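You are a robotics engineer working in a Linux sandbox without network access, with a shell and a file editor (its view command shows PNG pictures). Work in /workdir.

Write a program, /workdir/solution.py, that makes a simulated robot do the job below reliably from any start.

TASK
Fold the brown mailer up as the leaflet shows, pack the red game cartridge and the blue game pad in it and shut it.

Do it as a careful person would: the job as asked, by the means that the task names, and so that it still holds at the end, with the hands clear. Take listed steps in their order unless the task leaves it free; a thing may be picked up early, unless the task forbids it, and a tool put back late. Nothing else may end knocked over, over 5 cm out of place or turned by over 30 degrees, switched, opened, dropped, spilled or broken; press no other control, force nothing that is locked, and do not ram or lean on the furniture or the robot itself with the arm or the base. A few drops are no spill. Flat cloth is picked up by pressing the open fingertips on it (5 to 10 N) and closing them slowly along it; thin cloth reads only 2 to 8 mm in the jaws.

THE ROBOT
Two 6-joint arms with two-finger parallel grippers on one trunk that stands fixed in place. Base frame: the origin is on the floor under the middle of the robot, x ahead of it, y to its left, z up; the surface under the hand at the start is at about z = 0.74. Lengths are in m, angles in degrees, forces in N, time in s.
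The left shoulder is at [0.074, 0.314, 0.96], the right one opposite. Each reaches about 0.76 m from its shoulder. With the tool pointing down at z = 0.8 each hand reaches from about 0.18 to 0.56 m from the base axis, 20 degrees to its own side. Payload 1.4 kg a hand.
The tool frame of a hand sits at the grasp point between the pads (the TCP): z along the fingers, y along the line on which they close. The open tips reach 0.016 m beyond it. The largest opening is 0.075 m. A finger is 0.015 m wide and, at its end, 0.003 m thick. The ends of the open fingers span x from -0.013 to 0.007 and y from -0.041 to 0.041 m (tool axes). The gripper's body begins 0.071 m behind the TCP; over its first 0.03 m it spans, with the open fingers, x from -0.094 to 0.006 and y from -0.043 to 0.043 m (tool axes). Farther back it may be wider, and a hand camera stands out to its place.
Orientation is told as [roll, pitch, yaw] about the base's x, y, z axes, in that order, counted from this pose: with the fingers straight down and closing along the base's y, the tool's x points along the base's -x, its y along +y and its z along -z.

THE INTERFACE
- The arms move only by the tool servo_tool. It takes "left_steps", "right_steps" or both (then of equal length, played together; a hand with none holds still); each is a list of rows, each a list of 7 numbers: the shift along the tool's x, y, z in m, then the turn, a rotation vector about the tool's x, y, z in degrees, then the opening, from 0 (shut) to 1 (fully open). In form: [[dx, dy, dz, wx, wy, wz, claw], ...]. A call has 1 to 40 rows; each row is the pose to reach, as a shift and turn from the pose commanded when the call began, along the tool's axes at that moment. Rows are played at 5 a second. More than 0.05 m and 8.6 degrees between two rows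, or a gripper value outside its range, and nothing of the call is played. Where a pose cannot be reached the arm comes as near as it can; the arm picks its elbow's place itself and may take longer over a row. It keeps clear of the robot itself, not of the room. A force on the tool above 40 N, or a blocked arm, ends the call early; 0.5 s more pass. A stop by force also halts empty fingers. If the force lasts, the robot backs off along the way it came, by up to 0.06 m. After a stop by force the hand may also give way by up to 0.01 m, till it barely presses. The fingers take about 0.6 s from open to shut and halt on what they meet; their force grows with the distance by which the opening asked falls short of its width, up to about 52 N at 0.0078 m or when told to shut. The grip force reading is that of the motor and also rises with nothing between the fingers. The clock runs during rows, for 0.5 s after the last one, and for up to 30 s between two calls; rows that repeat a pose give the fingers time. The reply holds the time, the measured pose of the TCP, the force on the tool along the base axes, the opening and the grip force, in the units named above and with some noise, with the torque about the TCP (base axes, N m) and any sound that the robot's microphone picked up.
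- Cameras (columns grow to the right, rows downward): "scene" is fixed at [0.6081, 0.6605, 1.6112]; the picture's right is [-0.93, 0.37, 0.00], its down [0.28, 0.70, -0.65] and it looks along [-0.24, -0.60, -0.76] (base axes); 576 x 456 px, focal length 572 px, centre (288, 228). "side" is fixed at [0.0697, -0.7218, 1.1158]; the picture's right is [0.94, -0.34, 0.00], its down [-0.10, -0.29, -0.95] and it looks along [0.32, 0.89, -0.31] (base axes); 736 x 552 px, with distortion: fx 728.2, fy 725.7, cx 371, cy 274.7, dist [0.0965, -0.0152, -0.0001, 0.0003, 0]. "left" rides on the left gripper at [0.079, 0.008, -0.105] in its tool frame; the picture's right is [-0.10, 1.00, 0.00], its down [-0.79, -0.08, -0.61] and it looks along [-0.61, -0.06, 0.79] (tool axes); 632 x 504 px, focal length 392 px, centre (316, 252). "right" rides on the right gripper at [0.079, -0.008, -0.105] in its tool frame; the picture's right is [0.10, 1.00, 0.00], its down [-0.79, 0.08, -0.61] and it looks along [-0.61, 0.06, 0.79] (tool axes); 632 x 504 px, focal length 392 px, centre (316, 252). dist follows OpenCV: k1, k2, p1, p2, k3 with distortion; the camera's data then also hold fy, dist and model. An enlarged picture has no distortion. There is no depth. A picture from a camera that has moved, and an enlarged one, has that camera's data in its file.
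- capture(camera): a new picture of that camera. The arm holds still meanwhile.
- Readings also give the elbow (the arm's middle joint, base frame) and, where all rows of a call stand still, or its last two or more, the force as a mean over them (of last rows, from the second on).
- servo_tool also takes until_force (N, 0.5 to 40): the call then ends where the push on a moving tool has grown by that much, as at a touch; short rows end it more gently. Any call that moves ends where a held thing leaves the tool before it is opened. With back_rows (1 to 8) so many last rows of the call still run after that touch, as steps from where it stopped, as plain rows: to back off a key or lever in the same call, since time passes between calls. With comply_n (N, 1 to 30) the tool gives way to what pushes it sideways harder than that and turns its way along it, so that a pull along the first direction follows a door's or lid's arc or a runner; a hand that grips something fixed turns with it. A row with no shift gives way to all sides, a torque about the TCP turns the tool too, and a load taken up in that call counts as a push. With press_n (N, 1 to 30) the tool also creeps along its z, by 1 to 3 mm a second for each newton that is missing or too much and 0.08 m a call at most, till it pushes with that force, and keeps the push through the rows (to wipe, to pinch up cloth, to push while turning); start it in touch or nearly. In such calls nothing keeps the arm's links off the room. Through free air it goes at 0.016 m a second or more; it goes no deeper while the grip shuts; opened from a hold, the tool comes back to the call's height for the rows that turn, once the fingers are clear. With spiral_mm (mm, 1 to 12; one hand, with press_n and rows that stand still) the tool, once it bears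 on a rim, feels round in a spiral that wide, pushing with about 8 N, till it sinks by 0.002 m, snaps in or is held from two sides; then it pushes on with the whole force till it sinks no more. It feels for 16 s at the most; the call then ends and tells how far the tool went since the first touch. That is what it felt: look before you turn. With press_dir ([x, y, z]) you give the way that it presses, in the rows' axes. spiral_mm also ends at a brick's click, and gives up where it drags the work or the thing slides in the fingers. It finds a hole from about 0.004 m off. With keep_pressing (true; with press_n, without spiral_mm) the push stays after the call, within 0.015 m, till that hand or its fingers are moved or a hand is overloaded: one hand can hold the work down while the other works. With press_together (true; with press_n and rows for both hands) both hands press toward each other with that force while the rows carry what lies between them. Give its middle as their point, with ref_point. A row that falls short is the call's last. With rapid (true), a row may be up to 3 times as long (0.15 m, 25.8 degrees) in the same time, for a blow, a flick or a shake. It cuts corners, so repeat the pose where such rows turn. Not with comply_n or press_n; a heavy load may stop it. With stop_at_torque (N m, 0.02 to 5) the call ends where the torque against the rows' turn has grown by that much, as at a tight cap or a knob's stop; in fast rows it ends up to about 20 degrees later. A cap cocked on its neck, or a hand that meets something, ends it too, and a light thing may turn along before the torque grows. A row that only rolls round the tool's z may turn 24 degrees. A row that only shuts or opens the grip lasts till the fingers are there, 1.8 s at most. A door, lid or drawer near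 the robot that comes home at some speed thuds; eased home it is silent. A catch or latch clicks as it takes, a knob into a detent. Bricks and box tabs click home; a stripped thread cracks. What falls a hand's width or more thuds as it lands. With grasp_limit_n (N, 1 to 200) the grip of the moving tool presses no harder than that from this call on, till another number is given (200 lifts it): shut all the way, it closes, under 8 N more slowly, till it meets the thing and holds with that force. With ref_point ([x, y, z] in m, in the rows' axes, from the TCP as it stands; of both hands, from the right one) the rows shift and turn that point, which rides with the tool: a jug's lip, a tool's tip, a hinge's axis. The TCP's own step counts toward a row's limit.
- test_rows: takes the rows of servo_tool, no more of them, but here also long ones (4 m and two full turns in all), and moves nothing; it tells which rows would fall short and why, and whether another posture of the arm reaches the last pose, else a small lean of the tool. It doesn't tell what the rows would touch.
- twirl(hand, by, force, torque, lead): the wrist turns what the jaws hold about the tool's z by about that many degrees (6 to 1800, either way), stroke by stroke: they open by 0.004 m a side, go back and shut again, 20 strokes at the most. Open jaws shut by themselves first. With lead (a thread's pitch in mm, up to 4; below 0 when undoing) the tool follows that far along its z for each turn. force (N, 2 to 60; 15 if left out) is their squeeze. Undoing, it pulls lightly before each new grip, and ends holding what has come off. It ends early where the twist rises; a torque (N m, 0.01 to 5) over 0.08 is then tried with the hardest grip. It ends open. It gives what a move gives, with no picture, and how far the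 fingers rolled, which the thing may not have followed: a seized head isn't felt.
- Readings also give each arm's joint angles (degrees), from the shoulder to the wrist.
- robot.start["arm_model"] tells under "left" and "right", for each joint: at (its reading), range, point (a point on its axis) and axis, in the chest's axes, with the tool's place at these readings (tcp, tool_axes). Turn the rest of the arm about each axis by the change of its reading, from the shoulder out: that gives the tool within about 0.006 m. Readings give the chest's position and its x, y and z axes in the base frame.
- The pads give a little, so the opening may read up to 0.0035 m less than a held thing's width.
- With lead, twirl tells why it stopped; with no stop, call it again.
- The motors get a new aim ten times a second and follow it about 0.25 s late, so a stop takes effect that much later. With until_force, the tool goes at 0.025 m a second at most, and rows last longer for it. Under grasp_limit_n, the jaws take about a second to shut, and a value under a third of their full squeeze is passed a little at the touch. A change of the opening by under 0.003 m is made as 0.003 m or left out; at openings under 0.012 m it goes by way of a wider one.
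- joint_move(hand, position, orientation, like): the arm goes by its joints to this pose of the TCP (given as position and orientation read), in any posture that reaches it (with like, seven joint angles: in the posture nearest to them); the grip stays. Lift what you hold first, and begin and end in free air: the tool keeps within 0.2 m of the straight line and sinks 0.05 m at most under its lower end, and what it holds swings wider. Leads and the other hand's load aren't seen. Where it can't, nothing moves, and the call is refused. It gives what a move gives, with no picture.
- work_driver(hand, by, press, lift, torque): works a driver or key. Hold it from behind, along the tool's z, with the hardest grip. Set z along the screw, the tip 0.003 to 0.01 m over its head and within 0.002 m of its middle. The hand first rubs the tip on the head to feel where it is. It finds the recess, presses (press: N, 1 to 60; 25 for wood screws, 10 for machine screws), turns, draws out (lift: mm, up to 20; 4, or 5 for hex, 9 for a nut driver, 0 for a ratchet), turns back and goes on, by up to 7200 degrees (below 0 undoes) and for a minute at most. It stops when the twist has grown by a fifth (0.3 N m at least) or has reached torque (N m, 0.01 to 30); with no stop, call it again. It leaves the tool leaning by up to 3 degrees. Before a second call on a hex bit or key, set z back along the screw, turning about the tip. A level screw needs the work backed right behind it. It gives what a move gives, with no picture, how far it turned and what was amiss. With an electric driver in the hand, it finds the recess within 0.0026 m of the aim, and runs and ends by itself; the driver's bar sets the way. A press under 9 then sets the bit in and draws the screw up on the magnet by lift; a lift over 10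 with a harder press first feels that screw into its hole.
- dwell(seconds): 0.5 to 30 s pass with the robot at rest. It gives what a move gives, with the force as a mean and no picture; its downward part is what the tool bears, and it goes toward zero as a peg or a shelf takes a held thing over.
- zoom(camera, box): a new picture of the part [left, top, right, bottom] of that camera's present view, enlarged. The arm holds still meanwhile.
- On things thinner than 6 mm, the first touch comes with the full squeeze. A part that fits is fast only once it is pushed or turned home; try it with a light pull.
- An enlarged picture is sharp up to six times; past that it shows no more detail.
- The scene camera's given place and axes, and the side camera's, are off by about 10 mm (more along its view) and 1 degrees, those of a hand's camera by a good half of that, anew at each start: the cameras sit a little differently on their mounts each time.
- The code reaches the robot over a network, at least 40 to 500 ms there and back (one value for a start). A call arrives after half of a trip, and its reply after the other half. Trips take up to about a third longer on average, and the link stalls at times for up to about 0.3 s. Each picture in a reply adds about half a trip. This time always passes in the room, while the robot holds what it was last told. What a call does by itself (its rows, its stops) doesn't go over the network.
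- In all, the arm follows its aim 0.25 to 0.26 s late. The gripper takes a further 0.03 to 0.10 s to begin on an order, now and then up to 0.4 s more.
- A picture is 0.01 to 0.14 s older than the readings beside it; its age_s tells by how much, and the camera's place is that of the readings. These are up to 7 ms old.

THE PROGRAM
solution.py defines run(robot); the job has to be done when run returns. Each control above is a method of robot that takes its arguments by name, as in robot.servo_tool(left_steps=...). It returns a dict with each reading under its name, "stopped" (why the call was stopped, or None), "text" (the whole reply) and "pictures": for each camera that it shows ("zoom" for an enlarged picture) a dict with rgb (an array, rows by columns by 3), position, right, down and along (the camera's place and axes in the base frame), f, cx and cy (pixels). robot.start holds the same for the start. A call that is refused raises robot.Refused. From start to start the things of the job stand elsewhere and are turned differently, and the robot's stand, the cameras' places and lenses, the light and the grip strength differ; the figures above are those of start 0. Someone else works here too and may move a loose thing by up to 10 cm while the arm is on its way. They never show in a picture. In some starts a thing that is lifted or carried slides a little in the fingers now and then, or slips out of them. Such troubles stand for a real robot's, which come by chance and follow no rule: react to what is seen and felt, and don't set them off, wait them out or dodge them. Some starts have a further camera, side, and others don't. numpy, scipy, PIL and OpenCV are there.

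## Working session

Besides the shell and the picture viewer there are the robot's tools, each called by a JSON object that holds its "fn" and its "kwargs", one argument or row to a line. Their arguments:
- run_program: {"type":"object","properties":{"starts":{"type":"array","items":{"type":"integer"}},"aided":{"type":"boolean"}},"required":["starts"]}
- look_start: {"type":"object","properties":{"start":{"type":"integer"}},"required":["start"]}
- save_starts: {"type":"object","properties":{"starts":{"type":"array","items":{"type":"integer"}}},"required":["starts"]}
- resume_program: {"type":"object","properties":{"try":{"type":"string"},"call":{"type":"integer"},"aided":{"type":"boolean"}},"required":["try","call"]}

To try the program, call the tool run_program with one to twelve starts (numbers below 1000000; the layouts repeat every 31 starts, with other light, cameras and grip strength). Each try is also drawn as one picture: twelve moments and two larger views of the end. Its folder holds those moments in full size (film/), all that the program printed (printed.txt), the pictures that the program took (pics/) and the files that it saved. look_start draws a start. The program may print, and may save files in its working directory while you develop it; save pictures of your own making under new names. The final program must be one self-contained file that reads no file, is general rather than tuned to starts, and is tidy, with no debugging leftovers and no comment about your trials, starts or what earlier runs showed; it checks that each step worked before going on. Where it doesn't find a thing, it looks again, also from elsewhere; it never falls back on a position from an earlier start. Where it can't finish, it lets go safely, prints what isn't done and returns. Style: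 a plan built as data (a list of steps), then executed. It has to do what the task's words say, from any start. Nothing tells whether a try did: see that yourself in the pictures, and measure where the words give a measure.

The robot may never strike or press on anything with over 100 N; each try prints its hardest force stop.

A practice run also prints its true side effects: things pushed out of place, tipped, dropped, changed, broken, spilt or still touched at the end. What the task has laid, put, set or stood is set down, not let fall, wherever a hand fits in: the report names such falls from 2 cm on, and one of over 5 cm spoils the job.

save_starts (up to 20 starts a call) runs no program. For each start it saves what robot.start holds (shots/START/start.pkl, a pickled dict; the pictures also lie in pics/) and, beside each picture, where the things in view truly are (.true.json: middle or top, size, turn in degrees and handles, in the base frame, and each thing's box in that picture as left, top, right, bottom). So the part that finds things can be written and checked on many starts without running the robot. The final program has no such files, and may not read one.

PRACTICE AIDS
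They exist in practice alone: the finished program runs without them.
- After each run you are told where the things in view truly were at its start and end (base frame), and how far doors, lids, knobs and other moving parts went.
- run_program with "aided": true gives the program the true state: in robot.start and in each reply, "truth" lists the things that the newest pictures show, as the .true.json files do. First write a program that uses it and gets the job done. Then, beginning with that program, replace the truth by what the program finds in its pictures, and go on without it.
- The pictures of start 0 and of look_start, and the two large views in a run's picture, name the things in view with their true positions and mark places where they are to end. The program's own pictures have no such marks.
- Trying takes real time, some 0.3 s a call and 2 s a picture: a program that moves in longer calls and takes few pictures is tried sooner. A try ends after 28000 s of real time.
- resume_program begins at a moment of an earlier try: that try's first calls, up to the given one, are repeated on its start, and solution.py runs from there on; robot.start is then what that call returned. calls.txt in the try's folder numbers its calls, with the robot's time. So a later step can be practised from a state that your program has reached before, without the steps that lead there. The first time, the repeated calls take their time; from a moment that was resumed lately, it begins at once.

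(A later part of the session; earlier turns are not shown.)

```bash
cd /workdir && cat src/g_fold.py
```

```text
from f_job import *

# ---------------------------------------------------------------- folding

Hold = namedtuple("Hold", "hand pose force pinch")
OUTWARD = {"left": -1, "right": 1}
SIDE_CREASES = ("outer wall", "wall top", "inner wall")
# The middles of small panels far out on the blank, by which it is dragged.
TABS = [(side * x, y, CARD) for side in (1, -1) for x, y in ((102, -78), (112, 0), (102, 78), (94, 155))]
# Yaw, lean and its direction for the fingers on them. Steep ones come first, for leaning fingers dig in when pushed.
DRAG_STANCES = [(-60, 10, 70), (-60, 18, 70), (0, 28, 110), (0, 28, 135), (0, 40, 135), (0, 40, 160), (0, 52, 150), (0, 60, 165)]


def rest_angle(peak):
    """Where a crease comes back to after it was held at a peak angle for some seconds."""
    return 0.63 * (peak - 11.5)


def down(pose, force, grip=None):
    return Stop(pose, grip, (0, 0, -force))


class Folder(Job):
    def __init__(self, robot):
        super().__init__(robot)
        self.home, self.leeway, self.failures, self.clicks_before = None, 2.0, 0, {}

    # ------------------------------------------------------------ holding the mailer

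    def arrive(self, hand, pose, opening):
        """Travel exactly to a pose near the mailer, and see from there that it has not moved."""
        self.worker, was, hold = hand, self.belief.mailer(), self.hold
        if not self.hold:
            self.stand_by(OTHER[hand])
        self.travel(hand, pose, opening)
        self.hands.settle(hand, pose, 1.5)
        self.belief.jostle(1.5, 0.5, 0.5)
        quality = self.glance(hand)
        if quality is not None and quality <= FITS:
            self.look(hand)
        if self.hold is not hold or norm((self.belief.mailer() @ inverse(was) @ pose - pose)[:3, 3]) > self.leeway:
            raise Shifted
        if quality is not None and quality <= FITS:
            self.travel(hand, pose, opening)
            self.hands.settle(hand, pose, 1.5)

    def approach(self, hand, pose, opening, away=None):
        """Arrive short of a pose, and go on to it."""
        self.arrive(hand, pose @ shift(z=-40) if away is None else shift(*away) @ pose, opening)
        self.hands.go(hand, pose, pace=8)

    def roomiest(self, hand, choices, poses):
        """The choice whose poses keep the arm farthest from its limits."""
        return max(choices, key=lambda choice: min(self.hands.room(hand, pose) for pose in poses(choice)))

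    def press(self, hand, spot, yaw, lean, toward, opening, force):
        """Hold the mailer down with the fingertips at a spot of its own frame."""
        pose = upright(spot, yaw, lean, toward)
        lowest = place(pose, [(x, y * (opening / 2 + 3), TIP) for x in (-6, 6) for y in (-1, 1)])[:, 2].min()
        pose = self.belief.mailer() @ shift(z=spot[2] - lowest) @ pose
        self.approach(hand, shift(z=4) @ pose, opening, (0, 0, 16))
        self.hands.go(hand, down(pose, force), pace=20, rest=0)
        self.hold = Hold(hand, pose, force, False)

    def press_flat(self, panel, x, y, yaw, lean, toward, opening, force):
        """The same on the blank as it lies across, by the hand that is far from a panel; x counts away from the robot."""
        hand = OTHER[self.hand_at(panel)]
        if cos(self.heading()) < 0:
            x, yaw, toward = -x, 180 - yaw, 180 - toward
        askew = wrap(2 * self.heading()) / 2
        self.press(hand, (x, y, CARD), yaw - askew, lean, toward - askew, opening, force)

    def pinch(self, hand, pose, thickness=CARD):
        """Shut the fingers on card."""
        self.hands.go(hand, Stop(pose, 0), pace=5, rest=3)
        self.hold = Hold(hand, pose, 0, True)
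        if not thickness / 2.5 < self.hands.opening(hand) < thickness + 4:
            raise Trouble(f"the {hand} hand missed the card")

    def wall_grip(self, wall, along, radius, angle, camera, pitch, slope=66):
        return beside(self.crease(wall, along), *polar(radius, angle), max(angle, slope), camera, pitch)

    def hold_wall(self, hand, wall, along, radius, pitch, upright_at=89):
        """Hold the front or the back wall upright by its end, and the mailer down with it if the table is under it."""
        side, weight = OUTWARD[hand], 8 if self.crease(wall)[0, 3] > self.edge else 1
        grip = lambda angle: self.wall_grip(wall, along * side, radius, angle, side, pitch)
        angle = self.belief.angle(wall)
        self.approach(hand, grip(angle), 24)
        self.hands.settle(hand, grip(angle), 1.5)
        self.pinch(hand, grip(angle))
        self.hands.go(hand, down(grip(upright_at), weight), pace=8)
        self.hold = Hold(hand, grip(upright_at), weight, True)
        self.belief.expect(wall, upright_at, 1)
        for ear in (f"{side} {wall} ear" for side in HANDS):
            if self.belief.angle(ear) < -10:
                self.belief.expect(ear, -14, 6)
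        self.note(hand, "holds")  # dev

    def hold_side(self, side):
        """Hold the mailer by a side wall that is finished."""
        crease = self.crease(side + " outer wall", -4)
        grip = beside(crease, -3.4, 36, 90, self.near_side(crease), 46)
        self.approach(side, grip, 30)
        self.hands.settle(side, grip, 1.5)
        self.pinch(side, grip, 9.5)
        self.hands.go(side, down(grip, 8), pace=8)
        self.hold = Hold(side, grip, 8, True)
        self.note(side, "holds")  # dev

    def sweep(self, hand, crease, path, start, end, push, most, step, tip=(0, 0, TIP), inward=0.0):
        """Lead a fingertip round a crease, pushing as hard as the panel has resisted so far."""
        angle = start
        for _ in range(int((end - start) / step) + 5):
            goal = min(angle + step, end)
            self.hands.go(hand, *[Stop(path(a), None, crease[:3, :3] @ np.insert(polar(-inward * (a < 65), a, -push), 1, 0))
                                  for a in np.linspace(angle, goal, 4)[1:]], pace=9, rest=0)
            pose, force = self.hands.bearing(hand)
            x, _, z = place(inverse(crease) @ pose, tip)
            angle = goal + wrap(atan2(z, x) - goal)
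            force = force @ crease[:3, :3]
            push = np.clip(force[2] * cos(angle) - force[0] * sin(angle) + 0.3 * (goal - angle > 3), 0, most)
            self.note(hand, f"sweep {goal:.0f}", crease, tip)  # dev
            if angle > end - 2.5:
                break
        return angle

    # ------------------------------------------------------------ the blank lies across

    def hand_at(self, panel):
        """The hand on whose side a panel lies."""
        return "left" if PANELS[panel][1][1] * cos(self.heading()) > 0 else "right"

    def fold_flat(self, name, along, reach, peak, seconds):
        """Pry a panel off the table by its edge with the pad of one finger, then push it over from below."""
        hand, hands, (holder, held, weight, _) = OTHER[self.hold.hand], self.hands, self.hold
        crease, opening, edge = self.crease(name, along * np.sign(cos(self.heading()))), 30, reach - 1
        camera = self.near_side(crease)
        tip = (0, camera * opening / 2, TIP)
        at = lambda x, z, slope=80: beside(crease, x, z, slope, camera, 0, opening)
        force = lambda x, z: crease[:3, :3] @ (x, 0, z)
        over = lambda a: at(*polar(reach - np.interp(a, (0, 30, 60), (2, 8, 13)), a), np.interp(a, (65, 125), (72, 50)))
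        seat = lambda slope: [at(edge + 13, 10, slope), at(edge + 11, 3, slope), Stop(at(edge + 5, -1, slope), None, force(0, -2))]
        lift = lambda a, push: Stop(at(*polar(edge, a, 1), 80 + a / 4), None, force(*polar(-push, a, -min(0.45 * a, 5.4))))
        brace = lambda against: [Stop(held, None, force(against, -weight))]
        self.approach(hand, at(edge + 13, 10), opening, (0, 0, 6))
        for push in (8.5, 10.5, 7, 9.5) if self.belief.angle(name) < 5 else ():
            hands.move({hand: seat(80) + [Stop(at(edge, -1), None, force(-part, -5)) for part in (2, push)], holder: brace(0.6 * push)},
                       pace=7, rest=0)
            self.note(hand, "seat", crease, tip)  # dev
            hands.go(hand, *[lift(a, push) for a in (1, 8, 12)], pace=8, rest=0)
            self.note(hand, "lift", crease, tip)  # dev
            on_edge = place(inverse(crease) @ hands.bearing(hand)[0], tip)[0] > edge - 8
            if on_edge:
                hands.go(hand, lift(21, push), lift(31, push), pace=8, rest=0)
                self.note(hand, "lift", crease, tip)  # dev
            hands.go(hand, at(*polar(edge + 2, 31)), at(edge + 18, 28), rest=0)
            if on_edge:
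                break
        hands.move({hand: [*seat(72), Stop(over(0), None, force(-4, -2))], holder: brace(3)}, pace=10, rest=0)
        self.note(hand, "again", crease, tip)  # dev
        reached = self.sweep(hand, crease, over, 1, peak, 4, 20, 22, tip, 3)
        self.hands.wait(seconds)
        clear = rest_angle(reached) - 15
        hands.move({hand: [*map(over, np.linspace(reached, clear, 6)), shift(z=35) @ over(clear)], holder: brace(0)}, pace=14, rest=0)
        self.let_go()
        self.belief.expect(name, rest_angle(reached), 8)
        self.belief.jostle(2, 1)

    def bend_front(self):
        """Bend the front wall so far over that it stays upright."""
        hand, peak, camera = self.hand_at("back"), 154, self.near_side(self.crease("front"))
        along = -22 * np.sign(cos(self.heading()))
        pitch = self.roomiest(hand, range(10, 41, 5), lambda p: [self.wall_grip("front", along, 36, a, camera, p) for a in (75, peak)])
        grip = lambda angle: self.wall_grip("front", along, 36, angle, camera, pitch, 75)
        angle = self.belief.angle("front")
        self.approach(hand, grip(angle), 32)
        self.hands.settle(hand, grip(angle), 1.5)
        self.pinch(hand, grip(max(angle, 75)))
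        self.hands.go(hand, *[down(grip(a), np.interp(a, (90, 132, 154), (3, 5, 12))) for a in np.linspace(85, peak, 11)], pace=6)
        self.hands.wait(7)
        self.note(hand, "held", self.crease("front", along))  # dev
        self.hands.go(hand, *map(grip, np.linspace(peak, 92, 6)))
        self.hold = self.hold._replace(pose=grip(92))
        self.let_go()
        self.belief.expect("front", rest_angle(peak), 4)
        for side in HANDS:
            self.belief.expect(side + " front ear", -15, 10)
        self.belief.jostle(5, 3)

    def raise_back(self):
        """Lift the lid by its flap, and the back wall with it."""
        hand, crease = self.hand_at("back"), self.crease("back")
        at = lambda x, z, slope=34: beside(crease, x, z, slope, self.near_side(crease))
        over = lambda a: at(*polar(np.interp(a, (2, 14), (182, 179)), a), np.interp(a, (5, 90), (34, 50)))
        self.approach(hand, at(198, 11), 0, crease[:3, :3] @ (17, 0, 13))
        self.hands.go(hand, at(182, 6), *[Stop(over(a), None, (0, 0, 1.2)) for a in (4, 7, 11, 16, 22)], pace=8, rest=0)
        self.sweep(hand, crease, over, 22, 101, 1.2, 3, 28)
        self.hands.wait(6)
        self.hands.go(hand, *map(over, np.linspace(101, 45, 6)), over(45) @ shift(z=-50), pace=20, rest=0)
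        self.let_go()
        self.belief.expect("back", 46, 6)
        self.belief.expect("lid", 1, 2)
        self.belief.jostle(2, 1)

    # ------------------------------------------------------------ moving the mailer

    def across(self):
        """Where the flat blank is worked on: its length across the robot, turned the nearer way."""
        return np.array([np.clip(self.edge + 70, 360, 445), 0, 180 * round(self.heading() / 180)])

    def lay_across(self):
        self.home = self.across()
        self.bring_home(exactly=True)

    def turn_to_robot(self):
        self.home = np.array([np.clip(self.edge + 65, 390, 422), 8, -90])
        self.bring_home(exactly=True)

    def bring_home(self, exactly):
        """Move the mailer to where it is worked on, unless it lies about there or its lid hangs over the front wall."""
        if self.home is None or self.belief.angle("lid") > 20:
            return
        distance, angle = (12, 4) if exactly else (30, 10)
        for slack in (1, 1, 1, 1.3, 1.6, 2, 2):
            start = self.belief.x[:3].copy()
            goal = np.r_[self.home[:2], start[2] + wrap(self.home[2] - start[2])]
            if norm(goal[:2] - start[:2]) < slack * distance and abs(goal[2] - start[2]) < slack * angle:
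                return
            self.let_go()
            (self.drag if self.belief.angle("front") < 45 else self.lead_by_front)(start, goal)
            self.look(self.worker)
        raise Trouble("the mailer cannot be brought into place")

    def ride_on(self, hand, tab, way):
        """Poses of the fingers on a tab of the flat blank as it goes its way, or None if they cannot reach."""
        if min(place(lying(*pose), tab)[0] for pose in way) < self.edge + 5:
            return None
        for yaw, lean, toward in DRAG_STANCES:
            path = [upright(place(lying(*pose), tab), yaw * SIDE[hand], lean, toward * SIDE[hand]) for pose in way]
            if all(self.hands.room(hand, off @ pose) > 4 for pose in path[::3] for off in (shift(-20, 0, -12), shift(z=25))):
                return path
        return None

    def drag_paths(self, start, goal):
        """For both hands, poses that slide the flat blank toward a goal; it turns as far as the arms reach."""
        for turn in (1, 0.6, 0.3, 0):
            way = np.linspace(start, start + (goal - start) * (1, 1, turn), 10)
            apart = lambda tabs: min(place(spin(2, yaw), np.subtract(*tabs))[1] for yaw in way[:, 2])
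            rides = {(hand, tab): self.ride_on(hand, tab, way) for hand in HANDS for tab in TABS}
            pairs = [tabs for tabs in permutations(TABS, 2) if apart(tabs) > 130 and all(map(rides.get, zip(HANDS, tabs)))]
            if pairs:
                return {hand: rides[hand, tab] for hand, tab in zip(HANDS, max(pairs, key=apart))}, way[-1]
        raise Trouble("the mailer is out of reach")

    def drag(self, start, goal):
        """Slide the flat blank with the shut fingertips of both hands."""
        hands, (paths, goal) = self.hands, self.drag_paths(start, goal)
        tip = lambda pose: place(pose, (0, 0, TIP)) * (1, 1, 0)
        pull = lambda a, b: Stop(b, None, 2.5 * unit(tip(b) - tip(a)) - (0, 0, 5))
        pulls = {hand: list(map(pull, path, path[1:])) for hand, path in paths.items()}
        self.travel("right", shift(z=25) @ paths["right"][0], 0)
        self.hold = Hold("right", shift(z=25) @ paths["right"][0], 0, False)
        self.arrive("left", shift(z=25) @ paths["left"][0], 0)
        self.hold = None
        hands.move({hand: [shift(z=4) @ path[0], down(path[0], 5)] for hand, path in paths.items()}, pace=7)
        touch = {hand: tip(hands.bearing(hand)[0]) - tip(path[0]) for hand, path in paths.items()}
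        lag = lambda hand: tip(paths[hand][-1]) + touch[hand] - tip(hands.bearing(hand)[0])
        hands.move(pulls, pace=10)
        lead = dict.fromkeys(HANDS, 0)
        for _ in range(3):
            self.note("left", f"drag {[lag(h)[:2] for h in HANDS]} {[hands.bearing(h)[1] for h in HANDS]} goal {goal}")  # dev
            if max(norm(lag(hand)) for hand in HANDS) > 5:
                lead = {hand: np.clip(lead[hand] + lag(hand), -25, 25) for hand in HANDS}
                hands.move({hand: [pulls[hand][-1]._replace(pose=shift(*lead[hand]) @ paths[hand][-1])] for hand in HANDS}, pace=8)
        self.belief.put(goal - (lag("left") + lag("right")) / 2, 14, 6)
        hands.move({hand: [hands.pose(hand), shift(z=40) @ hands.pose(hand)] for hand in HANDS})
        self.stand_by("right")

    def lead_by_front(self, start, goal):
        """Take the mailer by its front wall and slide it toward a goal, as far as an arm reaches."""
        way, best = np.linspace(start, goal, 10), []
        for hand, camera, pitch in product(HANDS, (1, -1), (20, 35, 5)):
            grip = self.wall_grip("front", 0, 36, self.belief.angle("front"), camera, pitch)
            poses = [grip @ shift(z=-40)] + [lying(*pose) @ inverse(lying(*start)) @ grip for pose in way]
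            rooms = np.minimum.accumulate([self.hands.room(hand, pose) for pose in poses])[1:]
            best.append(((rooms > 4).sum(), min(rooms[rooms > 4].min(initial=25), 25) - abs(pitch - 20), hand, grip))
        count, _, hand, grip = max(best, key=lambda choice: choice[:2])
        if count < 2:
            raise Trouble("the mailer is out of reach")
        way = way[:count]
        self.approach(hand, grip, 24)
        self.pinch(hand, grip)
        held = inverse(self.belief.mailer()) @ self.hands.pose(hand)
        self.hands.go(hand, *[lying(*pose) @ held for pose in way])
        self.hands.settle(hand, lying(*way[-1]) @ held, 2)
        mailer = self.hands.pose(hand) @ inverse(held)
        self.belief.put((*mailer[:2, 3], atan2(mailer[1, 0], mailer[0, 0])), 4, 2)
        self.hold = self.hold._replace(pose=self.hands.aim(hand))
        self.let_go()

    # ------------------------------------------------------------ the front faces the robot

    def bend_back(self, hand):
        """Take the back wall by its ear and bend it far over."""
        side, peak = OUTWARD[hand], 130
        grip = lambda angle, along=104: self.wall_grip("back", along * side, 35, angle, side, -32)
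        angle = self.belief.angle("back")
        angle = max(angle, (angle + 66) / 2 - 2)
        self.approach(hand, grip(angle), 32, (grip(angle, 146) - grip(angle))[:3, 3])
        self.hands.settle(hand, grip(angle), 1.5)
        self.pinch(hand, grip(max(angle, 66)))
        self.hands.go(hand, *[down(grip(a), 2) for a in np.linspace(max(angle, 66), peak, 9)], pace=10)
        self.note(hand, "bent")  # dev
        self.hands.wait(6)
        self.hands.go(hand, *map(grip, np.linspace(peak, 76, 6)))
        self.hold = self.hold._replace(pose=grip(76))
        self.let_go()
        self.belief.expect("back", rest_angle(peak), 4)
        self.belief.jostle(5, 3)

    def tab_pose(self, name, angle, radius, height, stance, **changed):
        """Shut fingers behind a tab on the side of an upright panel. Their stance is the bearing and the size
        of their lean and the bearing of the camera, all counted like the tab's angle."""
        parent, (x, _), _, _ = PANELS[name]
        panel, hinge = self.panels(**changed)[PANEL[parent]], PANELS[parent][1][1]
        out, up, inward = panel[:3, 0] * np.sign(x), panel[:3, 1] * np.sign(hinge), panel[:3, 2]
        toward = lambda a: cos(a) * out + sin(a) * inward
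        bearing, lean, camera = (np.interp(angle, (0, 140), ends) for ends in zip(*stance))
        return pointing(place(panel, (x, hinge + np.sign(hinge) * height, 0)) + radius * toward(angle),
                        cos(lean) * up + sin(lean) * toward(bearing), toward(camera))

    def fold_ear(self, side, wall):
        name, peak = f"{side} {wall} ear", 131
        stance = {"back": ((28, 54, 92), (72, 50, 140)), "front": ((5, 32, -10), (15, 36, 15))}[wall]
        over = lambda a, radius=31, height=36: self.tab_pose(name, a, radius, height, stance)
        behind = min(self.belief.angle(name), 40) - 19
        self.approach(side, over(behind, 40), 0, (over(behind + 5, 62, 50) - over(behind, 40))[:3, 3])
        crease = self.crease(name, np.sign(PANELS[wall][1][1]) * 85)
        self.note(side, "behind", crease)  # dev
        self.sweep(side, crease, over, behind, peak, 1.8, 3, 40)
        self.hands.wait(4)
        self.hands.go(side, *map(over, np.linspace(peak, 55, 5)), over(55, 40, 80), pace=16, rest=0)
        self.belief.expect(name, rest_angle(peak + 14), 8)
        self.note(side, "ear")  # dev

    def astride(self, side, z, opening, x=CARD / 2, slope=90, force=(0, 0), lean=0):
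        """The open fingers over a side wall that leans out so far, with the outer tip at (x, z) of its crease."""
        crease = self.crease(side + " outer wall", -14) @ spin(1, lean)
        pose = beside(crease, x, z, slope, self.near_side(crease), np.interp(z, (25, 60), (26, 38)), opening)
        return Stop(pose, opening, crease[:3, :3] @ (force[0], 0, force[1]))

    def raise_side(self, side):
        """Tip the mailer, slip a finger under one side and lift that side upright."""
        hands, (holder, held, weight, _) = self.hands, self.hold
        crease = self.crease(side + " outer wall", -14)
        far_edge = crease @ shift(-166.6, 0, -CARD / 2)
        tipped = lambda angle, force: down(far_edge @ spin(1, -angle) @ inverse(far_edge) @ held, force)
        at = lambda x, z, slope=35, pitch=0: beside(crease, x, z, slope, self.near_side(crease), pitch)
        over = lambda a: at(*polar(98, a, 3), np.interp(a, (20, 92), (35, 70)), np.interp(a, (20, 80), (0, 38)))
        self.arrive(side, at(150, 30), 0)
        hands.go(holder, *[tipped(a, 2) for a in (0, 5, 10)], pace=6)
        self.note(side, "tipped", crease)  # dev
        hands.go(side, at(130, 11), over(6), pace=8)
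        hands.move({holder: [tipped(10, 2), tipped(5, 2), tipped(0, 3), tipped(0, weight)],
                    side: [down(over(a), -1) for a in (12, 18, 24, 30)]}, pace=6, rest=0)
        self.note(side, "lifted", crease)  # dev
        self.belief.expect(side + " outer wall", 45, 20)
        self.sweep(side, crease, over, 30, 92, 1.1, 2, 32)

    def curl(self, side, start, lean):
        """The path on which one finger leads the inner wall over and down, while the other comes to the outer wall."""
        for angle, out in np.linspace((start, lean), (150, 0), 15):
            x, z = np.array((0, 58)) + polar(6.7, 90 + angle / 2) + polar(34, 90 + angle, 3)
            opening = max(np.interp(angle, (10, 60), (0, 1)) * (np.interp(angle, (110, 150), (12, CARD / 2)) - x), 0)
            force = np.array(polar(0, 90 + angle, -2.6)) * (np.interp(angle, (110, 150), (1, 0)), 1)
            yield self.astride(side, z, opening, x + opening, np.interp(angle, (0, 50), (70, 90)), force, out)

    def roll_side(self, side):
        """Roll a side over its ears, from wherever it stands, and end with the fingers astride it."""
        outer, top, inner = (self.belief.angle(f"{side} {name}") for name in SIDE_CREASES)
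        if top + inner < 30:
            self.raise_side(side)
            path = list(self.curl(side, 10, 0))
        else:
            path = [self.astride(side, 40, 27, 8)] if top + inner > 160 else list(self.curl(side, min(top + inner - 15, 85), 90 - outer))
            self.approach(side, path[0].pose, path[0].grip)
        self.hands.go(side, *path, pace=5, rest=0)
        self.note(side, "curled", self.crease(side + " outer wall", -14))  # dev
        for crease, angle in zip((*SIDE_CREASES, "front ear", "back ear"), (90, 75, 105, 90, 90)):
            self.belief.expect(f"{side} {crease}", angle, 3 if angle == 90 else 10)

    def locked(self, side):
        """Whether the tab of a side has been heard to click."""
        return self.hands.clicks > self.clicks_before.setdefault(side, self.hands.clicks)

    def squeeze_side(self, side):
        """Squeeze the double wall lightly near its foot and slide the fingers down it, which draws the tab into its slot."""
        hands = self.hands
        hands.go(side, self.astride(side, 20, 27))
        hands.settle(side, self.astride(side, 20, 27).pose, 1.5)
        for opening, limit in ((0, 7), (8.5, 200)) * 3:
            shut = lambda z, force: self.astride(side, z, 9.5, force=(0, -force))._replace(grip=opening)
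            hands.go(side, self.astride(side, 20, 14), pace=3)
            for z, force in ((20, 0), (16, 11), (16, 18)):
                if not self.locked(side):
                    hands.go(side, shut(z, force), pace=5, rest=4, limit=limit)
                    self.note(side, f"slide {limit} {force} z{hands.bearing(side)[0][2, 3] - TABLE - TIP:.0f} g{hands.reply[side + '_gripper_force']}")  # dev
            hands.go(side, shut(14, 0), limit=limit)
            if self.locked(side):
                break
        hands.go(side, self.astride(side, 14, 16, 3.5), self.astride(side, 14, 22, 6), pace=2, rest=0)
        hands.go(side, self.astride(side, 80, 22, 6), rest=0)
        self.note(side, "up")  # dev

    def press_top(self, side):
        """Push the top of a double wall down till its tab is home."""
        top = lambda z, force=0: self.astride(side, z, 0, -4.5, force=(0, -force))
        self.hands.go(side, top(80), top(66))
        self.hands.settle(side, top(66).pose, 1.5)
        self.hands.go(side, top(61, 4), top(61, 13), rest=4)
        self.note(side, "pressed")  # dev
        self.hands.go(side, top(61), top(90), pace=20)

    def fold_side(self, side):
        """Raise a side, roll it over the ears and lock its tab."""
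        if not self.locked(side):
            self.roll_side(side)
            self.squeeze_side(side)
        self.press_top(side)
        if self.locked(side):
            for crease in SIDE_CREASES:
                self.belief.expect(f"{side} {crease}", 90, 3)

    def check_side(self, side):
        """Make sure that a side stands and that its tab was heard to click."""
        self.check({side + " outer wall": (78, 102)})
        if not self.locked(side):
            raise Trouble(f"the {side} tab did not click")
```

```bash
cd /workdir && cat src/j_plan.py src/z_run.py; cat runs/076_start191/printed.txt | tail -80
```

```text
from i_shut import *

# ---------------------------------------------------------------- the plan

# A step holds the mailer with one hand (or not), works on it, and checks what came of it; it is tried so many times.
Step = namedtuple("Step", "name hold work check tries", defaults=(4,))


def folded(**ranges):
    return call("check", {name.replace("_", " "): angles for name, angles in ranges.items()})


ON_LID = call("press_flat", "flap", x=-15, y=135, yaw=300, lean=24, toward=296, opening=50, force=17)
ON_BASE = call("press_flat", "front", x=-35, y=24, yaw=60, lean=28, toward=60, opening=50, force=17)
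ON_MIDDLE = call("press_flat", "back", x=30, y=0, yaw=0, lean=15, toward=270, opening=0, force=10)
BY_FRONT = call("hold_wall", "left", "front", along=62, radius=36, pitch=38)
BY_BACK = call("hold_wall", "left", "back", along=71, radius=48, pitch=-47)
BY_RIGHT_SIDE = call("hold_side", "right")
BY_FRONT_WITH = {hand: call("hold_wall", hand, "front", along=42, radius=40, pitch=28) for hand in HANDS}
BEHIND = call("back_up", "right")
EAR, WING = (70, 110), (82, 125)

PLAN = [
    Step("find the mailer", None, call("survey"), None),
    Step("clear the cartridge away", None, call("clear_away", CARTRIDGE), None, tries=9),
    Step("clear the pad away", None, call("clear_away", PAD), None, tries=9),
    Step("lay the blank across", None, call("lay_across"), None),
    Step("lift the flap's edge", ON_LID, call("fold_flat", "flap", along=0, reach=FLAP, peak=55, seconds=0.5), folded(flap=(20, 60))),
    Step("raise the front wall", ON_BASE, call("fold_flat", "front", along=-35, reach=58, peak=112, seconds=3), folded(front=(48, 100))),
    Step("bend the front wall upright", None, call("bend_front"),
         folded(front=(83, 100), left_front_ear=(-45, 45), right_front_ear=(-45, 45))),
    Step("raise the back wall", ON_MIDDLE, call("raise_back"), folded(back=(38, 95))),
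    Step("turn the mailer to the robot", None, call("turn_to_robot"), None),
    Step("bend the back wall upright", None, call("bend_back", "left"), folded(back=(66, 95))),
    Step("fold the right front ear in", BY_FRONT, call("fold_ear", "right", "front"), folded(right_front_ear=EAR)),
    Step("fold the right back ear in", BY_BACK, call("fold_ear", "right", "back"), folded(right_back_ear=EAR)),
    Step("fold the right side", BY_BACK, call("fold_side", "right"), call("check_side", "right")),
    Step("fold the left front ear in", BY_RIGHT_SIDE, call("fold_ear", "left", "front"), folded(left_front_ear=EAR)),
    Step("fold the left back ear in", BY_RIGHT_SIDE, call("fold_ear", "left", "back"), folded(left_back_ear=EAR)),
    Step("fold the left side", BY_RIGHT_SIDE, call("fold_side", "left"), call("check_side", "left")),
    Step("pack the cartridge", None, call("pack", CARTRIDGE), call("check_packed", CARTRIDGE), tries=9),
    Step("pack the pad", None, call("pack", PAD), call("check_packed", PAD), tries=9),
    Step("fold the right wing in", BY_FRONT_WITH["left"], call("fold_wing", "right"), folded(right_wing=WING)),
    Step("fold the left wing in", BY_FRONT_WITH["right"], call("fold_wing", "left"), folded(left_wing=WING)),
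    Step("bend the flap in", None, call("bend_flap", "left"), folded(flap=(45, 95), lid=(-15, 30))),
    Step("shut the lid", BEHIND, call("shut_lid", "left"), call("check_shut")),
]


class Worker(Shutter):
    """Carries steps out, and tries again where they fail."""
    holding = None

    def carry_out(self, step):
        self.failures, self.leeway = 0, 2.0
        while True:
            try:
                self.attempt(step)
                return
            except Shifted:
                self.leeway *= 1.5
                if self.leeway > 60:
                    raise Trouble("the mailer does not stay in place")
            except (Trouble, self.robot.Refused) as trouble:
                self.failures, self.leeway = self.failures + 1, 2.0
                print(f"{step.name}: {trouble}")
                if self.failures == step.tries:
                    raise
                self.withdraw()
                if self.is_done(step):
                    return

    def attempt(self, step):
        if step.hold is not self.holding or not self.hold:
            if self.hold:
                self.stand_by(OTHER[self.hold.hand])
            self.let_go()
            self.bring_home(exactly=self.failures > 0)
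            self.holding = step.hold
            if step.hold:
                step.hold(self)
                self.belief.jostle(2, 1)
        step.work(self)
        if step.check:
            step.check(self)

    def is_done(self, step):
        """Whether a step that failed has had its effect all the same."""
        try:
            (step.check or call("look", self.worker))(self)
            return bool(step.check)
        except Trouble:
            return False

    def withdraw(self):
        """Let go of everything and bring both hands clear."""
        hands = self.hands
        if self.carried:
            hand, self.carried = self.carried.hand, None
            if hands.opening(hand) > 30:
                hands.go(hand, shift(z=TABLE + TIP + 4 - hands.pose(hand)[2, 3]) @ hands.pose(hand), pace=6)
        for hand in sorted(HANDS, key=lambda hand: bool(self.hold) and hand == self.hold.hand):
            if self.hold and hand == self.hold.hand:
                self.let_go()
            self.back_off(hand)
            self.stand_by(hand)
        self.belief.jostle(5, 3, 3)

    def back_off(self, hand):
        """Stop pushing, let go of what is between the fingers, and draw them away from the mailer."""
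        hands, pose = self.hands, self.hands.pose(hand)
        if self.gaps(hand, pose, hands.opening(hand)).min() < 10:
            hands.go(hand, pose)
            if hands.opening(hand) > hands.grip[hand] + 1:
                hands.set_grip(hand, min(hands.opening(hand) + 14, OPEN), pace=6)
            ways = [way for far in (60, 30) for way in (pose @ shift(z=-far), shift(z=far) @ pose) if hands.room(hand, way) > 1]
            hands.go(hand, *ways[:1] or [pose])
from j_plan import *

def run(robot):
    worker, done = Worker(robot), 0
    try:
        for step in PLAN:
            worker.carry_out(step)
            done += 1
    except (Trouble, robot.Refused):
        print("Not done:", "; ".join(step.name for step in PLAN[done:]))
    try:
        worker.withdraw()
    except (Trouble, robot.Refused) as trouble:
        print("The hands could not be brought clear:", trouble)
    if done == len(PLAN):
        print("The mailer is folded, packed and shut.")
clear the cartridge away: the red game cartridge is not in the fingers
fold the right side: the right outer wall stands at 49 degrees
fold the right side: the right outer wall stands at 46 degrees
fold the right side: the right outer wall stands at 41 degrees
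fold the right side: the right outer wall stands at 47 degrees
Not done: fold the right side; fold the left front ear in; fold the left back ear in; fold the left side; pack the cartridge; pack the pad; fold the right wing in; fold the left wing in; bend the flap in; shut the lid
```

```bash
cd /workdir && cat dev/y10.py; echo ------; cat dev/xq.py; echo ------; cat dev/y1.py; sed -n 265,330p runs/076_start191/calls.txt | cut -c1-220
```

```text
from xq import *
SRC,CK='062_start120',377
def put_at(j,item,x,d,yaw):
    hand=item.hand; m=j.belief.x[:3].copy()
    j.lead_by_front(m,m-(0,80*SIDE[hand],0)); j.look(j.worker)
    held=j.pick(item,*j.hover(item))
    pose=j.roomiest(hand,[lying(x,m[1]+d*SIDE[hand],yaw+f)@held for f in (0,180)],lambda p:[p])
    j.carry(item,*j._leg(hand,j.hands.aim(hand),shift(z=20)@pose),pace=25)
    j.hands.settle(hand,shift(z=20)@pose,2)
    j.set_down(item,pose,j.hands.lead(hand,shift(z=20)@pose),OPEN)
    j.hands.go(hand,pose@shift(z=-50)); j.stand_by(hand); j.bring_home(True)
def drop_at(j,item,d):
    hand=item.hand; held=j.pick(item,*j.hover(item))
    at=lambda x,y,z,roll:(j.belief.mailer()@shift(x*OUTWARD[hand],y,z+item.width/2*sin(roll))@spin(0,roll)@spin(2,90+90*OUTWARD[hand])@held)
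    j.carry(item,*j._leg(hand,j.hands.aim(hand),at(190,-6,20,15)),at(165,-6,75,15),at(d,-6,73,15),pace=25)
    j.hands.set_grip(hand,item.width+8); j.carried=None
def run(robot):
    j=dev_job(robot,SRC,CK); j.holding=None; j.leeway=99
    for f,a in ((put_at,(402,160,84)),(put_at,(415,140,150)),(drop_at,(125,)),(drop_at,(100,)),(drop_at,(85,))):
        try:
            f(j,PAD,*a); j.withdraw(); j.look('right'); t=j.robot.things.get(PAD.name,{})
            print('PLACED',a,j.robot.n,t.get('centre'),t.get('tilt'),j.state()[:30]); j.make_handy(PAD); t=j.robot.things.get(PAD.name,{})
            print('HANDY',j.robot.n,j.robot.t,t.get('centre'),t.get('tilt'),j.state()[:30])
        except (Trouble,Shifted) as e:
            print('TROUBLE',repr(e)); j.withdraw()
    play(j,18)
------
from j_plan import *
import pickle, os, time, json
say=print
def print(*a,**k):
    with open('log.txt','a') as f: say(*a,file=f)
np.set_printoptions(precision=1, suppress=True, linewidth=220)
TN={'front wall':'front','back wall':'back','tuck flap':'flap','left lid wing':'left wing','right lid wing':'right wing'}
def short(n): return ''.join(w[0].upper() if w in('left','right') else w[:3] for w in n.split())
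class Spy:
    def __init__(s,robot,n=0):
        s.r=robot; s.start=robot.start; s.Refused=robot.Refused; s.n=s.n0=n; s.ang={}; s.things={}; s.t=0; s.note(robot.start)
    def note(s,r):
        s.fresh=set(); s.t=r.get('time_s',s.t)
        for t in r.get('truth',[]):
            if 'now' in t:
                if t['name'].startswith('brown mailer'): k=TN.get(t['name'][13:],t['name'][13:]); s.ang[k]=t['now']; s.fresh.add(k)
            else: s.things[t['name']]=t; s.fresh.add(t['name'])
        snd=[l for l in r.get('text','').split('\n') if l.strip() and not re.match(r'time_s|(left|right)_(mean|pos|ori|con|ft_|ope|gri|joi|elb)|chest|(left|right) joints allow|truth|stops so far|taken|Picture|picture',l)]
        if snd and s.n>s.n0: print('   TEXT',s.n,[l[:200] for l in snd])
    def __getattr__(s,k):
        f=getattr(s.r,k)
        def g(*a,**kw):
            r=f(*a,**kw); s.n+=1; s.note(r); return r
        return g
    def pose(s):
        t=s.things.get('brown mailer'); return t and np.array([t['centre'][0]*1000,t['centre'][1]*1000,t['yaw']])
def pd(a,b): d=a-b; d[2]=wrap(d[2]); return d
class Dev(Worker):
    last={}; teach=False; offset=None; looks=0
    def note(j,h,tag,K=None,pt=(0,0,TIP)):
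        a=j.robot.ang; t=j.robot.things.get('brown mailer'); s=''
        if K is not None:
            P,F=j.hands.bearing(h); p=place(inverse(K)@P,pt); F=F@K[:3,:3]; b=atan2(p[2],p[0])
            s=f'r{np.hypot(p[0],p[2]):.0f} b{b:.0f} y{p[1]:.0f} Fr{F[0]*cos(b)+F[2]*sin(b):.1f} Ft{F[2]*cos(b)-F[0]*sin(b):.1f} '
        if t: a={**a,'x':t['centre'][0]*1000,'y':t['centre'][1]*1000,'yaw':t['yaw'],'tilt':t['tilt']}
        ch={k:v for k,v in a.items() if abs(v-j.last.get(k,0))>0.9}; j.last={**j.last,**ch}
        print(f'  #{j.robot.n} {tag} {s}op{j.hands.opening(h):.1f} |',' '.join(f'{short(k)} {v:g}' for k,v in ch.items()))
    def view(j,camera):
        v=super().view(camera); fi=v.find_item; spy=j.robot
        pickle.dump(dict(n=spy.n,hand=camera,camera=v.camera,cast=j.casts[camera],arms=np.packbits(v.arms),reading=j.hands.reading(camera) if camera in HANDS else None,x=j.belief.x.copy(),cov=j.belief.cov.astype('f8'),mounts=j.belief.mounts,ang=dict(spy.ang),fresh=spy.fresh,things=spy.things,offset=j.offset,step=j.step),open(f'view{spy.n:03d}.pkl','wb'))
        def logged(item):
            v.last=None; w=fi(item); t=spy.things.get(item.name)
            print(f'  item#{spy.n} {camera} {item.name[:3]}',v.last and np.array(v.last),None if w is None else w[:2,3],'' if w is None or not t else f'err {np.r_[w[:2,3]-np.multiply(t["centre"][:2],1000),wrap(2*(atan2(w[1,0],w[0,0])-t["yaw"]-90))/2]}')
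            return w
        v.find_item=logged
        return v
    def attempt(j,step):
        try: super().attempt(step)
        except Shifted: print('  shifted'); raise
    def hook(j):
        see=j.belief.see
        def logged(view,hand,reading,doubtful=()):
            b,spy=j.belief,j.robot; x0=b.x.copy(); q=see(view,hand,reading,doubtful); j.looks+=1
            open(f'see{spy.n:03d}.json','w').write(json.dumps(list(doubtful)))
            tp=spy.pose(); e=None if tp is None or 'brown mailer' not in spy.fresh else pd(b.x[:3],tp)
            ok=bool(q and q>FITS); s=''
            for c in CREASES:
                bad=c in spy.fresh and abs(b.angle(c)-spy.ang[c])>5
                if c in doubtful or bad: s+=f' {short(c)} {x0[crease_index(c)]:.0f}>{b.angle(c):.0f}~{b.doubt(c):.1f}({spy.ang.get(c)}{"" if c in spy.fresh else "?"}){"!" if bad else ""}'
                if bad and j.teach and (ok or c not in doubtful) and abs(b.angle(c)-spy.ang[c])>8: b.expect(c,spy.ang[c],1)
            if e is not None and ok:
                if j.offset is not None and j.step>0 and (norm((e-j.offset)[:2])>4.5 or abs((e-j.offset)[2])>2.5):
                    s+=' POSE!'
                    if j.teach: b.x[:3]=b.x[:3]-e+j.offset
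                else: j.offset=e if j.offset is None or j.step==0 else 0.7*j.offset+0.3*e
            print(f'  see#{spy.n} {hand[0]} q{q and round(q,2)} d{b.x[:3]-x0[:3]} e{e}{s}')
            return q
        j.belief.see=logged
    def state(j):
        s=j.robot; t=s.things.get('brown mailer')
        return f'{t and s.pose()} '+' '.join(f'{short(k)} {v:.0f}{"" if k in s.fresh else "?"}' for k,v in s.ang.items() if abs(v)>1.5)
    def save(j):
        s=j.robot
        pickle.dump(dict(job=dict(casts=j.casts,edge=j.edge,worker=j.worker,home=j.home,clicks_before=j.clicks_before,leeway=2.0,failures=0,offset=j.offset,step=j.step),hold=j.hold and tuple(j.hold),holding=[k for k,p in enumerate(PLAN) if p.hold is j.holding][0],places={k.name:v for k,v in j.places.items()},
            lens={h:{**s.start['pictures'][h],'rgb':np.zeros((504,632,1),np.uint8)} for h in HANDS},mounts=j.belief.mounts,x=j.belief.x,cov=j.belief.cov,sent=j.hands.sent,clicks=j.hands.clicks,grip=j.hands.grip,reply={k:v for k,v in j.hands.reply.items() if k not in('pictures','truth')},ang=s.ang,things=s.things),open(f'ck{s.n}.pkl','wb'))
def dev_job(robot,src=None,call_=None):
    spy=Spy(robot,call_ or 0)
    if src:
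        ck=pickle.load(open(f'/workdir/runs/{src}/ck{call_}.pkl','rb'))
        spy.start={**ck['reply'],'pictures':ck['lens']}
        j=Dev.__new__(Dev); j.__dict__.update(ck['job']); j.hold=ck['hold'] and Hold(*ck['hold']); j.holding=PLAN[ck['holding']].hold; j.carried=None
        j.places={i:ck['places'][i.name] for i in (CARTRIDGE,PAD) if i.name in ck['places']}
        j.robot=spy; j.belief=Belief(ck['mounts']); j.belief.x,j.belief.cov=ck['x'],ck['cov']
        j.hands=Hands(spy,j.belief); j.hands.sent,j.hands.grip=ck['sent'],ck['grip'];  j.hands.clicks=ck.get("clicks",0); spy.ang={**ck['ang'],**spy.ang}; spy.things={**ck['things'],**spy.things}
    else: j=Dev(spy); j.step=0
    j.hook(); return j
def play(j,until=99,most=4):
    t0=time.process_time(); end='ok'
    try:
        while j.step<min(until,len(PLAN)):
            j.carry_out(PLAN[j.step]); j.step+=1; j.save()
            print(f'== {j.step-1} {PLAN[j.step-1].name} ck{j.robot.n} t={j.robot.t:.0f} cpu={time.process_time()-t0:.0f}',j.state(),f'edge {j.edge}'*(j.step==1),flush=True)
        if j.step==len(PLAN): j.withdraw(); j.hands.snap('scene')
    except Exception as e:
        import traceback; end=f'FAILED {PLAN[min(j.step,len(PLAN)-1)].name}: {e!r}'
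        if not isinstance(e,Trouble): print(traceback.format_exc())
    print('END',end,j.step,j.state()); say(end[:70],j.step)
------
from xq import *
def run(robot):
    j=dev_job(robot); j.teach=False; j.patience=3; play(j)
265 575.8 s servo_tool
266 576.0 s capture
267 580.4 s servo_tool
268 580.7 s capture
269 582.6 s servo_tool
270 583.8 s servo_tool
271 584.0 s capture
272 587.4 s servo_tool
273 590.2 s servo_tool
274 593.3 s servo_tool
275 595.9 s servo_tool
276 598.3 s servo_tool
277 599.6 s servo_tool
278 606.2 s servo_tool
279 607.9 s servo_tool
280 609.0 s servo_tool
281 610.1 s servo_tool
282 611.3 s servo_tool
283 613.7 s servo_tool
284 615.7 s servo_tool
285 620.0 s servo_tool
286 623.3 s servo_tool
287 626.1 s servo_tool
288 627.6 s servo_tool
289 629.4 s servo_tool
290 633.7 s servo_tool
291 637.1 s servo_tool
292 639.8 s servo_tool
293 642.0 s servo_tool
294 643.9 s servo_tool
295 648.3 s servo_tool
296 651.6 s servo_tool
297 654.4 s servo_tool
298 656.4 s servo_tool
299 658.6 s servo_tool
300 663.0 s servo_tool
301 666.4 s servo_tool
302 669.1 s servo_tool
303 670.6 s servo_tool
304 672.6 s servo_tool
305 676.9 s servo_tool
306 680.3 s servo_tool
307 683.0 s servo_tool
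308 684.6 s servo_tool
309 686.3 s servo_tool
310 690.6 s servo_tool
311 694.0 s servo_tool
312 696.7 s servo_tool
313 698.3 s servo_tool
314 700.3 s servo_tool
315 702.0 s servo_tool
316 703.2 s servo_tool
317 706.5 s servo_tool
318 708.9 s servo_tool
319 712.3 s servo_tool
320 712.6 s capture
321 716.5 s servo_tool
322 716.7 s capture
323 719.1 s servo_tool
324 719.3 s capture
325 723.4 s servo_tool
326 724.6 s servo_tool
327 726.3 s servo_tool
328 727.7 s servo_tool
329 737.0 s servo_tool
330 741.9 s servo_tool
```

```bash
cd /workdir && cat src/e_hands.py
```

```text
from d_belief import *

# ---------------------------------------------------------------- moving the hands

OPEN = 75.0
TIP = 16.0
# A finger in slices: place along the tool's z, how far it reaches along -x, and its thickness.
FINGER = [(14.5, -6, 3), (8, -12, 4), (0, -20, 5.5), (-10, -29, 7), (-22, -40, 12), (-36, -62, 17), (-50, -97, 22)]


STIFFNESS = np.radians([80, 80, 80, 10, 10, 10]) * 1000

# A point of a hand's path: its pose, its opening (None: as before) and the force that its tips are to exert there.
Stop = namedtuple("Stop", "pose grip push", defaults=(None, (0, 0, 0)))


class Trouble(Exception):
    """A step cannot be done."""


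def tip_levers(hand, q):
    """For each joint, the torque that balances a unit force of the tips along x, y and z."""
    frames = arm_frames(hand, q)
    tips = place(frames[-1], (0, 0, TIP))
    return np.array([np.cross(f[:3, axis], tips - f[:3, 3]) for f, (_, axis) in zip(frames, LINKS)])


def pushing(hand, command, force):
    """The command at which the soft joints hold the tips at this place against a force."""
    q = joints_for(hand, command)[0]
    return arm_frames(hand, q + tip_levers(hand, q) @ force * (1 / STIFFNESS + JOINT_SAG / 1000))[-1]


def _hand_balls():
    finger = [(x, t / 2, z, t / 2) for z, far, t in FINGER
              for x in np.linspace(6 - t / 2, far + t / 2, 2 + int(-far / 16))]
    body = [(x, y, -74, 13) for x in np.linspace(-86, -6, 5) for y in (-31, -15.5, 0, 15.5, 31)]
    body += [(-46, 0, z, 31) for z in (-112, -140, -166)]
    body += [(x, 0, -125, 12) for x in (0, 25, 50)] + [(85, 0, -120, 20)]
    return np.array(finger), np.array(body, float)


FINGER_BALLS, BODY_BALLS = _hand_balls()


def robot_balls(hand, tool, opening):
    """Balls (x, y, z, radius) that stand for a hand and its arm."""
    finger = FINGER_BALLS + (0, opening / 2, 0, 0)
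    balls = np.vstack([finger, finger * (1, -1, 1, 1), BODY_BALLS])
    balls[:, :3] = place(tool, balls[:, :3])
    frames = arm_frames(hand, joints_for(hand, tool)[0])
    elbow, wrist = place(frames[2], (0, 0, 60)), frames[3][:3, 3]
    arm = np.c_[np.vstack([np.linspace(elbow, wrist, 6), place(frames[4], [(0, 0, 0), (0, 0, 45)])]), (40, 40, 42, 46, 54, 60, 56, 32)]
    return np.vstack([balls, arm])


def hand_mask(picture, mount, opening):
    """The part of its camera's picture that a hand covers."""
    slices = [[(x, opening / 2 + y, z) for x in (6, far) for y in (0, t)] for z, far, t in [(TIP, -6, 3), *FINGER]]
    parts = [np.array(a + b) * (1, side, 1) for a, b in zip(slices, slices[1:]) for side in (1, -1)]
    mask = np.zeros(picture["rgb"].shape[:2], np.uint8)
    for part in parts + [[(x, y, z) for x in (-5, -98) for y in (-45, 45) for z in (-58, -85)]]:
        cv2.fillConvexPoly(mask, cv2.convexHull(np.int32(pixels(picture, place(inverse(mount), part)))), 1)
    return grown(mask, 6)


def stand_gap(balls):
    """Least distance of balls from the robot's stand, a beam with a post under each shoulder."""
    x, y, z, radius = balls.T
    beam = np.hypot(np.maximum(x - 170, 0), np.maximum(z - 870, 0))
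    post = np.hypot(np.maximum(np.hypot(x - 60, abs(y) - 300) - 60, 0), np.maximum(z - 1020, 0))
    return (np.minimum(beam, post) - radius).min()


def _panel_sides():
    sides = np.tile([0, 0, 1e3], (len(PANELS), 16, 1))
    for i, (*_, outline) in enumerate(PANELS.values()):
        hull = cv2.convexHull(np.float32(outline))[:, 0]
        out = unit(np.roll(hull, -1, 0) - hull)[:, ::-1] * (1, -1)
        sides[i, :len(hull)] = np.c_[out, (out * hull).sum(1)]
    return sides


PANEL_SIDES = _panel_sides()


def panel_gaps(balls, panels):
    """Least distance of balls from each of the panels, which are given by their poses."""
    local = np.einsum("pji,pnj->pni", panels[:, :3, :3], balls[None, :, :3] - panels[:, None, :3, 3])
    beside = (np.einsum("pni,pki->pnk", local[..., :2], PANEL_SIDES[..., :2]) - PANEL_SIDES[:, None, :, 2]).max(2)
    return (np.hypot(np.maximum(beside, 0), local[..., 2]) - np.minimum(balls[:, 3], 42) - CARD / 2).min(1)


def ball_gap(a, b):
    return (norm(a[:, None, :3] - b[None, :, :3]) - a[:, None, 3] - b[None, :, 3]).min()


class Hands:
    """Moves the hands to true poses: the errors that the belief knows of are taken out of each command."""

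    def __init__(self, robot, belief):
        self.robot, self.belief, self.reply, self.clicks = robot, belief, robot.start, 0
        self.sent = {hand: read_pose(self.reply, hand) for hand in HANDS}
        self.grip = {hand: min(self.opening(hand), OPEN) for hand in HANDS}
        self.limit, self.adrift = dict.fromkeys(HANDS, 200), set()

    def opening(self, hand):
        return self.reply[hand + "_opening"] * 1000

    def reading(self, hand):
        return read_pose(self.reply, hand)

    def pose(self, hand):
        return self.belief.true_tool(hand, self.reading(hand))

    def bearing(self, hand):
        """The true pose of a hand that pushes on something, and the force of its tips."""
        q = joints_for(hand, self.reading(hand))[0]
        torques = (joints_for(hand, self.sent[hand])[0] - q) * STIFFNESS
        trust = 1 / np.array([4, 4, 4, 1, 1, 1])
        force = np.linalg.lstsq(tip_levers(hand, q) * trust[:, None], torques * trust, rcond=None)[0]
        return self.belief.true_tool(hand, arm_frames(hand, q - torques * JOINT_SAG / 1000)[-1]), force

    def aim(self, hand):
        return self.belief.true_tool(hand, self.sent[hand])

    def balls(self, hand):
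        return robot_balls(hand, self.pose(hand), self.opening(hand))

    def room(self, hand, pose):
        """How far a pose is from the arm's limits, and the hand from the robot's stand and its body from the table."""
        balls = robot_balls(hand, pose, 50)
        body = balls[2 * len(FINGER_BALLS):]
        return min(self.belief.command_for(hand, pose)[1], stand_gap(balls), (body[:, 2] - body[:, 3]).min() - TABLE)

    def _commands(self, hand, stops):
        """The commanded pose and opening for each of the stops; a stop is a pose or a Stop."""
        commands, grip = [], self.grip[hand]
        for stop in stops:
            pose, opening, push = stop if isinstance(stop, Stop) else Stop(stop)
            grip = grip if opening is None else opening
            command, room = self.belief.command_for(hand, pose)
            if room < 0:
                raise Trouble(f"the {hand} hand cannot reach {np.round(pose[:3, 3])}")
            pushes = (pushing(hand, command, np.multiply(push, part)) for part in (1, 0.85, 0.7, 0.5, 0.25) if any(push))
            allowed = (aim for aim in pushes if joints_for(hand, aim)[1] > 0 and stand_gap(robot_balls(hand, aim, grip)) > -4)
            commands.append((next(allowed, command), grip))
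        return commands

    def _rows(self, hand, commands, pace):
        """The way through commands in short steps."""
        rows, last, grip = [], self.sent[hand], self.grip[hand]
        for command, opening in commands:
            way = twist(inverse(last) @ command)
            count = int(max(norm(way[:3]) / pace, norm(way[3:]) / min(7.5, pace / 2), abs(opening - grip) / (2.5 * pace))) + 1
            rows += [(between(last, command, k / count), grip + (opening - grip) * k / count) for k in range(1, count + 1)]
            last, grip = command, opening
        return rows

    def move(self, paths, pace=12.0, rest=1, **options):
        """Play paths for one hand or both; pace is in mm a row. Card that slips from the fingers does not end them."""
        commands = {hand: self._commands(hand, stops) for hand, stops in paths.items()}
        for _ in range(4):
            commands = self._play({hand: self._rows(hand, way, pace) for hand, way in commands.items()}, rest, options)
            if not commands:
                return
        raise Trouble("the fingers keep losing their hold")

    def _play(self, rows, rest, options):
        """Send rows to the robot. Gives what is left of them, for both hands, if the fingers lost hold of something."""
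        count = max(map(len, rows.values())) + rest
        rows = {hand: (r + r[-1:] * count)[:count] for hand, r in rows.items()}
        for first in range(0, count, 40):
            steps = {hand + "_steps": [[*(twist(inverse(self.sent[hand]) @ command) / (1e3, 1e3, 1e3, 1, 1, 1)).tolist(),
                                        float(np.clip(grip / OPEN, 0, 1))] for command, grip in r[first:first + 40]]
                     for hand, r in rows.items()}
            self.hear(self.robot.servo_tool(**steps, **options))
            stopped = self.reply["stopped"]
            if stopped:
                done = min(first + int((re.findall(r"row (\d+)", stopped) or [1])[0]), count) - 1
                left = {hand: rows[hand][done:] if hand in rows else [(self.sent[hand], self.grip[hand])] for hand in HANDS}
                self.sent, self.adrift = {hand: self.reading(hand) for hand in HANDS}, set(HANDS)
                self.grip = {hand: left[hand][0][1] for hand in HANDS}
                if "left the tool" not in stopped:
                    raise Trouble(stopped.split(";")[0])
                return left
            short = re.search(r"(left|right) hand out of reach.*?row (\d+)", self.reply["text"])
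            for hand, r in rows.items():
                self.sent[hand], self.grip[hand] = r[first:first + (int(short[2]) if short else 40)][-1]
            if short:
                self.adrift.add(short[1])
                if any(norm((r[-1][0] - self.sent[hand])[:3, 3]) > 25 for hand, r in rows.items()):
                    raise Trouble(f"the {short[1]} arm was in its own way")
                break
        return None

    def anchor(self, hand):
        """In free air, make sure of the commanded pose again after the robot has cut a move short."""
        if hand in self.adrift:
            self.adrift.remove(hand)
            self.sent[hand] = self.reading(hand)
            self.hear(self.robot.joint_move(hand=hand, position=self.reply[hand + "_position"],
                                            orientation=self.reply[hand + "_orientation"], like=self.reply[hand + "_joint angles"]))

    def hear(self, reply):
        self.reply = reply
        self.clicks += "click" in reply["text"]

    def wait(self, seconds):
        self.hear(self.robot.dwell(seconds=seconds))

    def go(self, hand, *stops, limit=200, **options):
        """Move one hand; limit is the most that its fingers may squeeze."""
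        if limit != self.limit[hand]:
            options["grasp_limit_n"] = self.limit[hand] = limit
        self.move({hand: stops}, **options)

    def set_grip(self, hand, opening, **options):
        self.go(hand, Stop(self.aim(hand), opening), **{"pace": 30, "rest": 3, **options})

    def settle(self, hand, pose, within=1.0, tries=3, most=25.0):
        """Lead the command past the pose until the soft arm has really got there."""
        for _ in range(tries):
            now, aim = self.pose(hand), self.aim(hand)
            if norm(pose[:3, 3] - now[:3, 3]) < within and norm(twist(inverse(now) @ pose)[3:]) < within:
                return
            lead = aim[:3, 3] - now[:3, 3]
            aim[:3, :3] = pose[:3, :3] @ now[:3, :3].T @ aim[:3, :3]
            aim[:3, 3] = pose[:3, 3] + lead * min(1, most / (norm(lead) + 1e-6))
            self.go(hand, aim)

    def lead(self, hand, pose):
        """The shift and turn by which the command runs ahead of a pose that the hand has got to."""
        return self.aim(hand) @ inverse(pose)

    def snap(self, camera):
        return self.robot.capture(camera=camera)["pictures"][camera]
```

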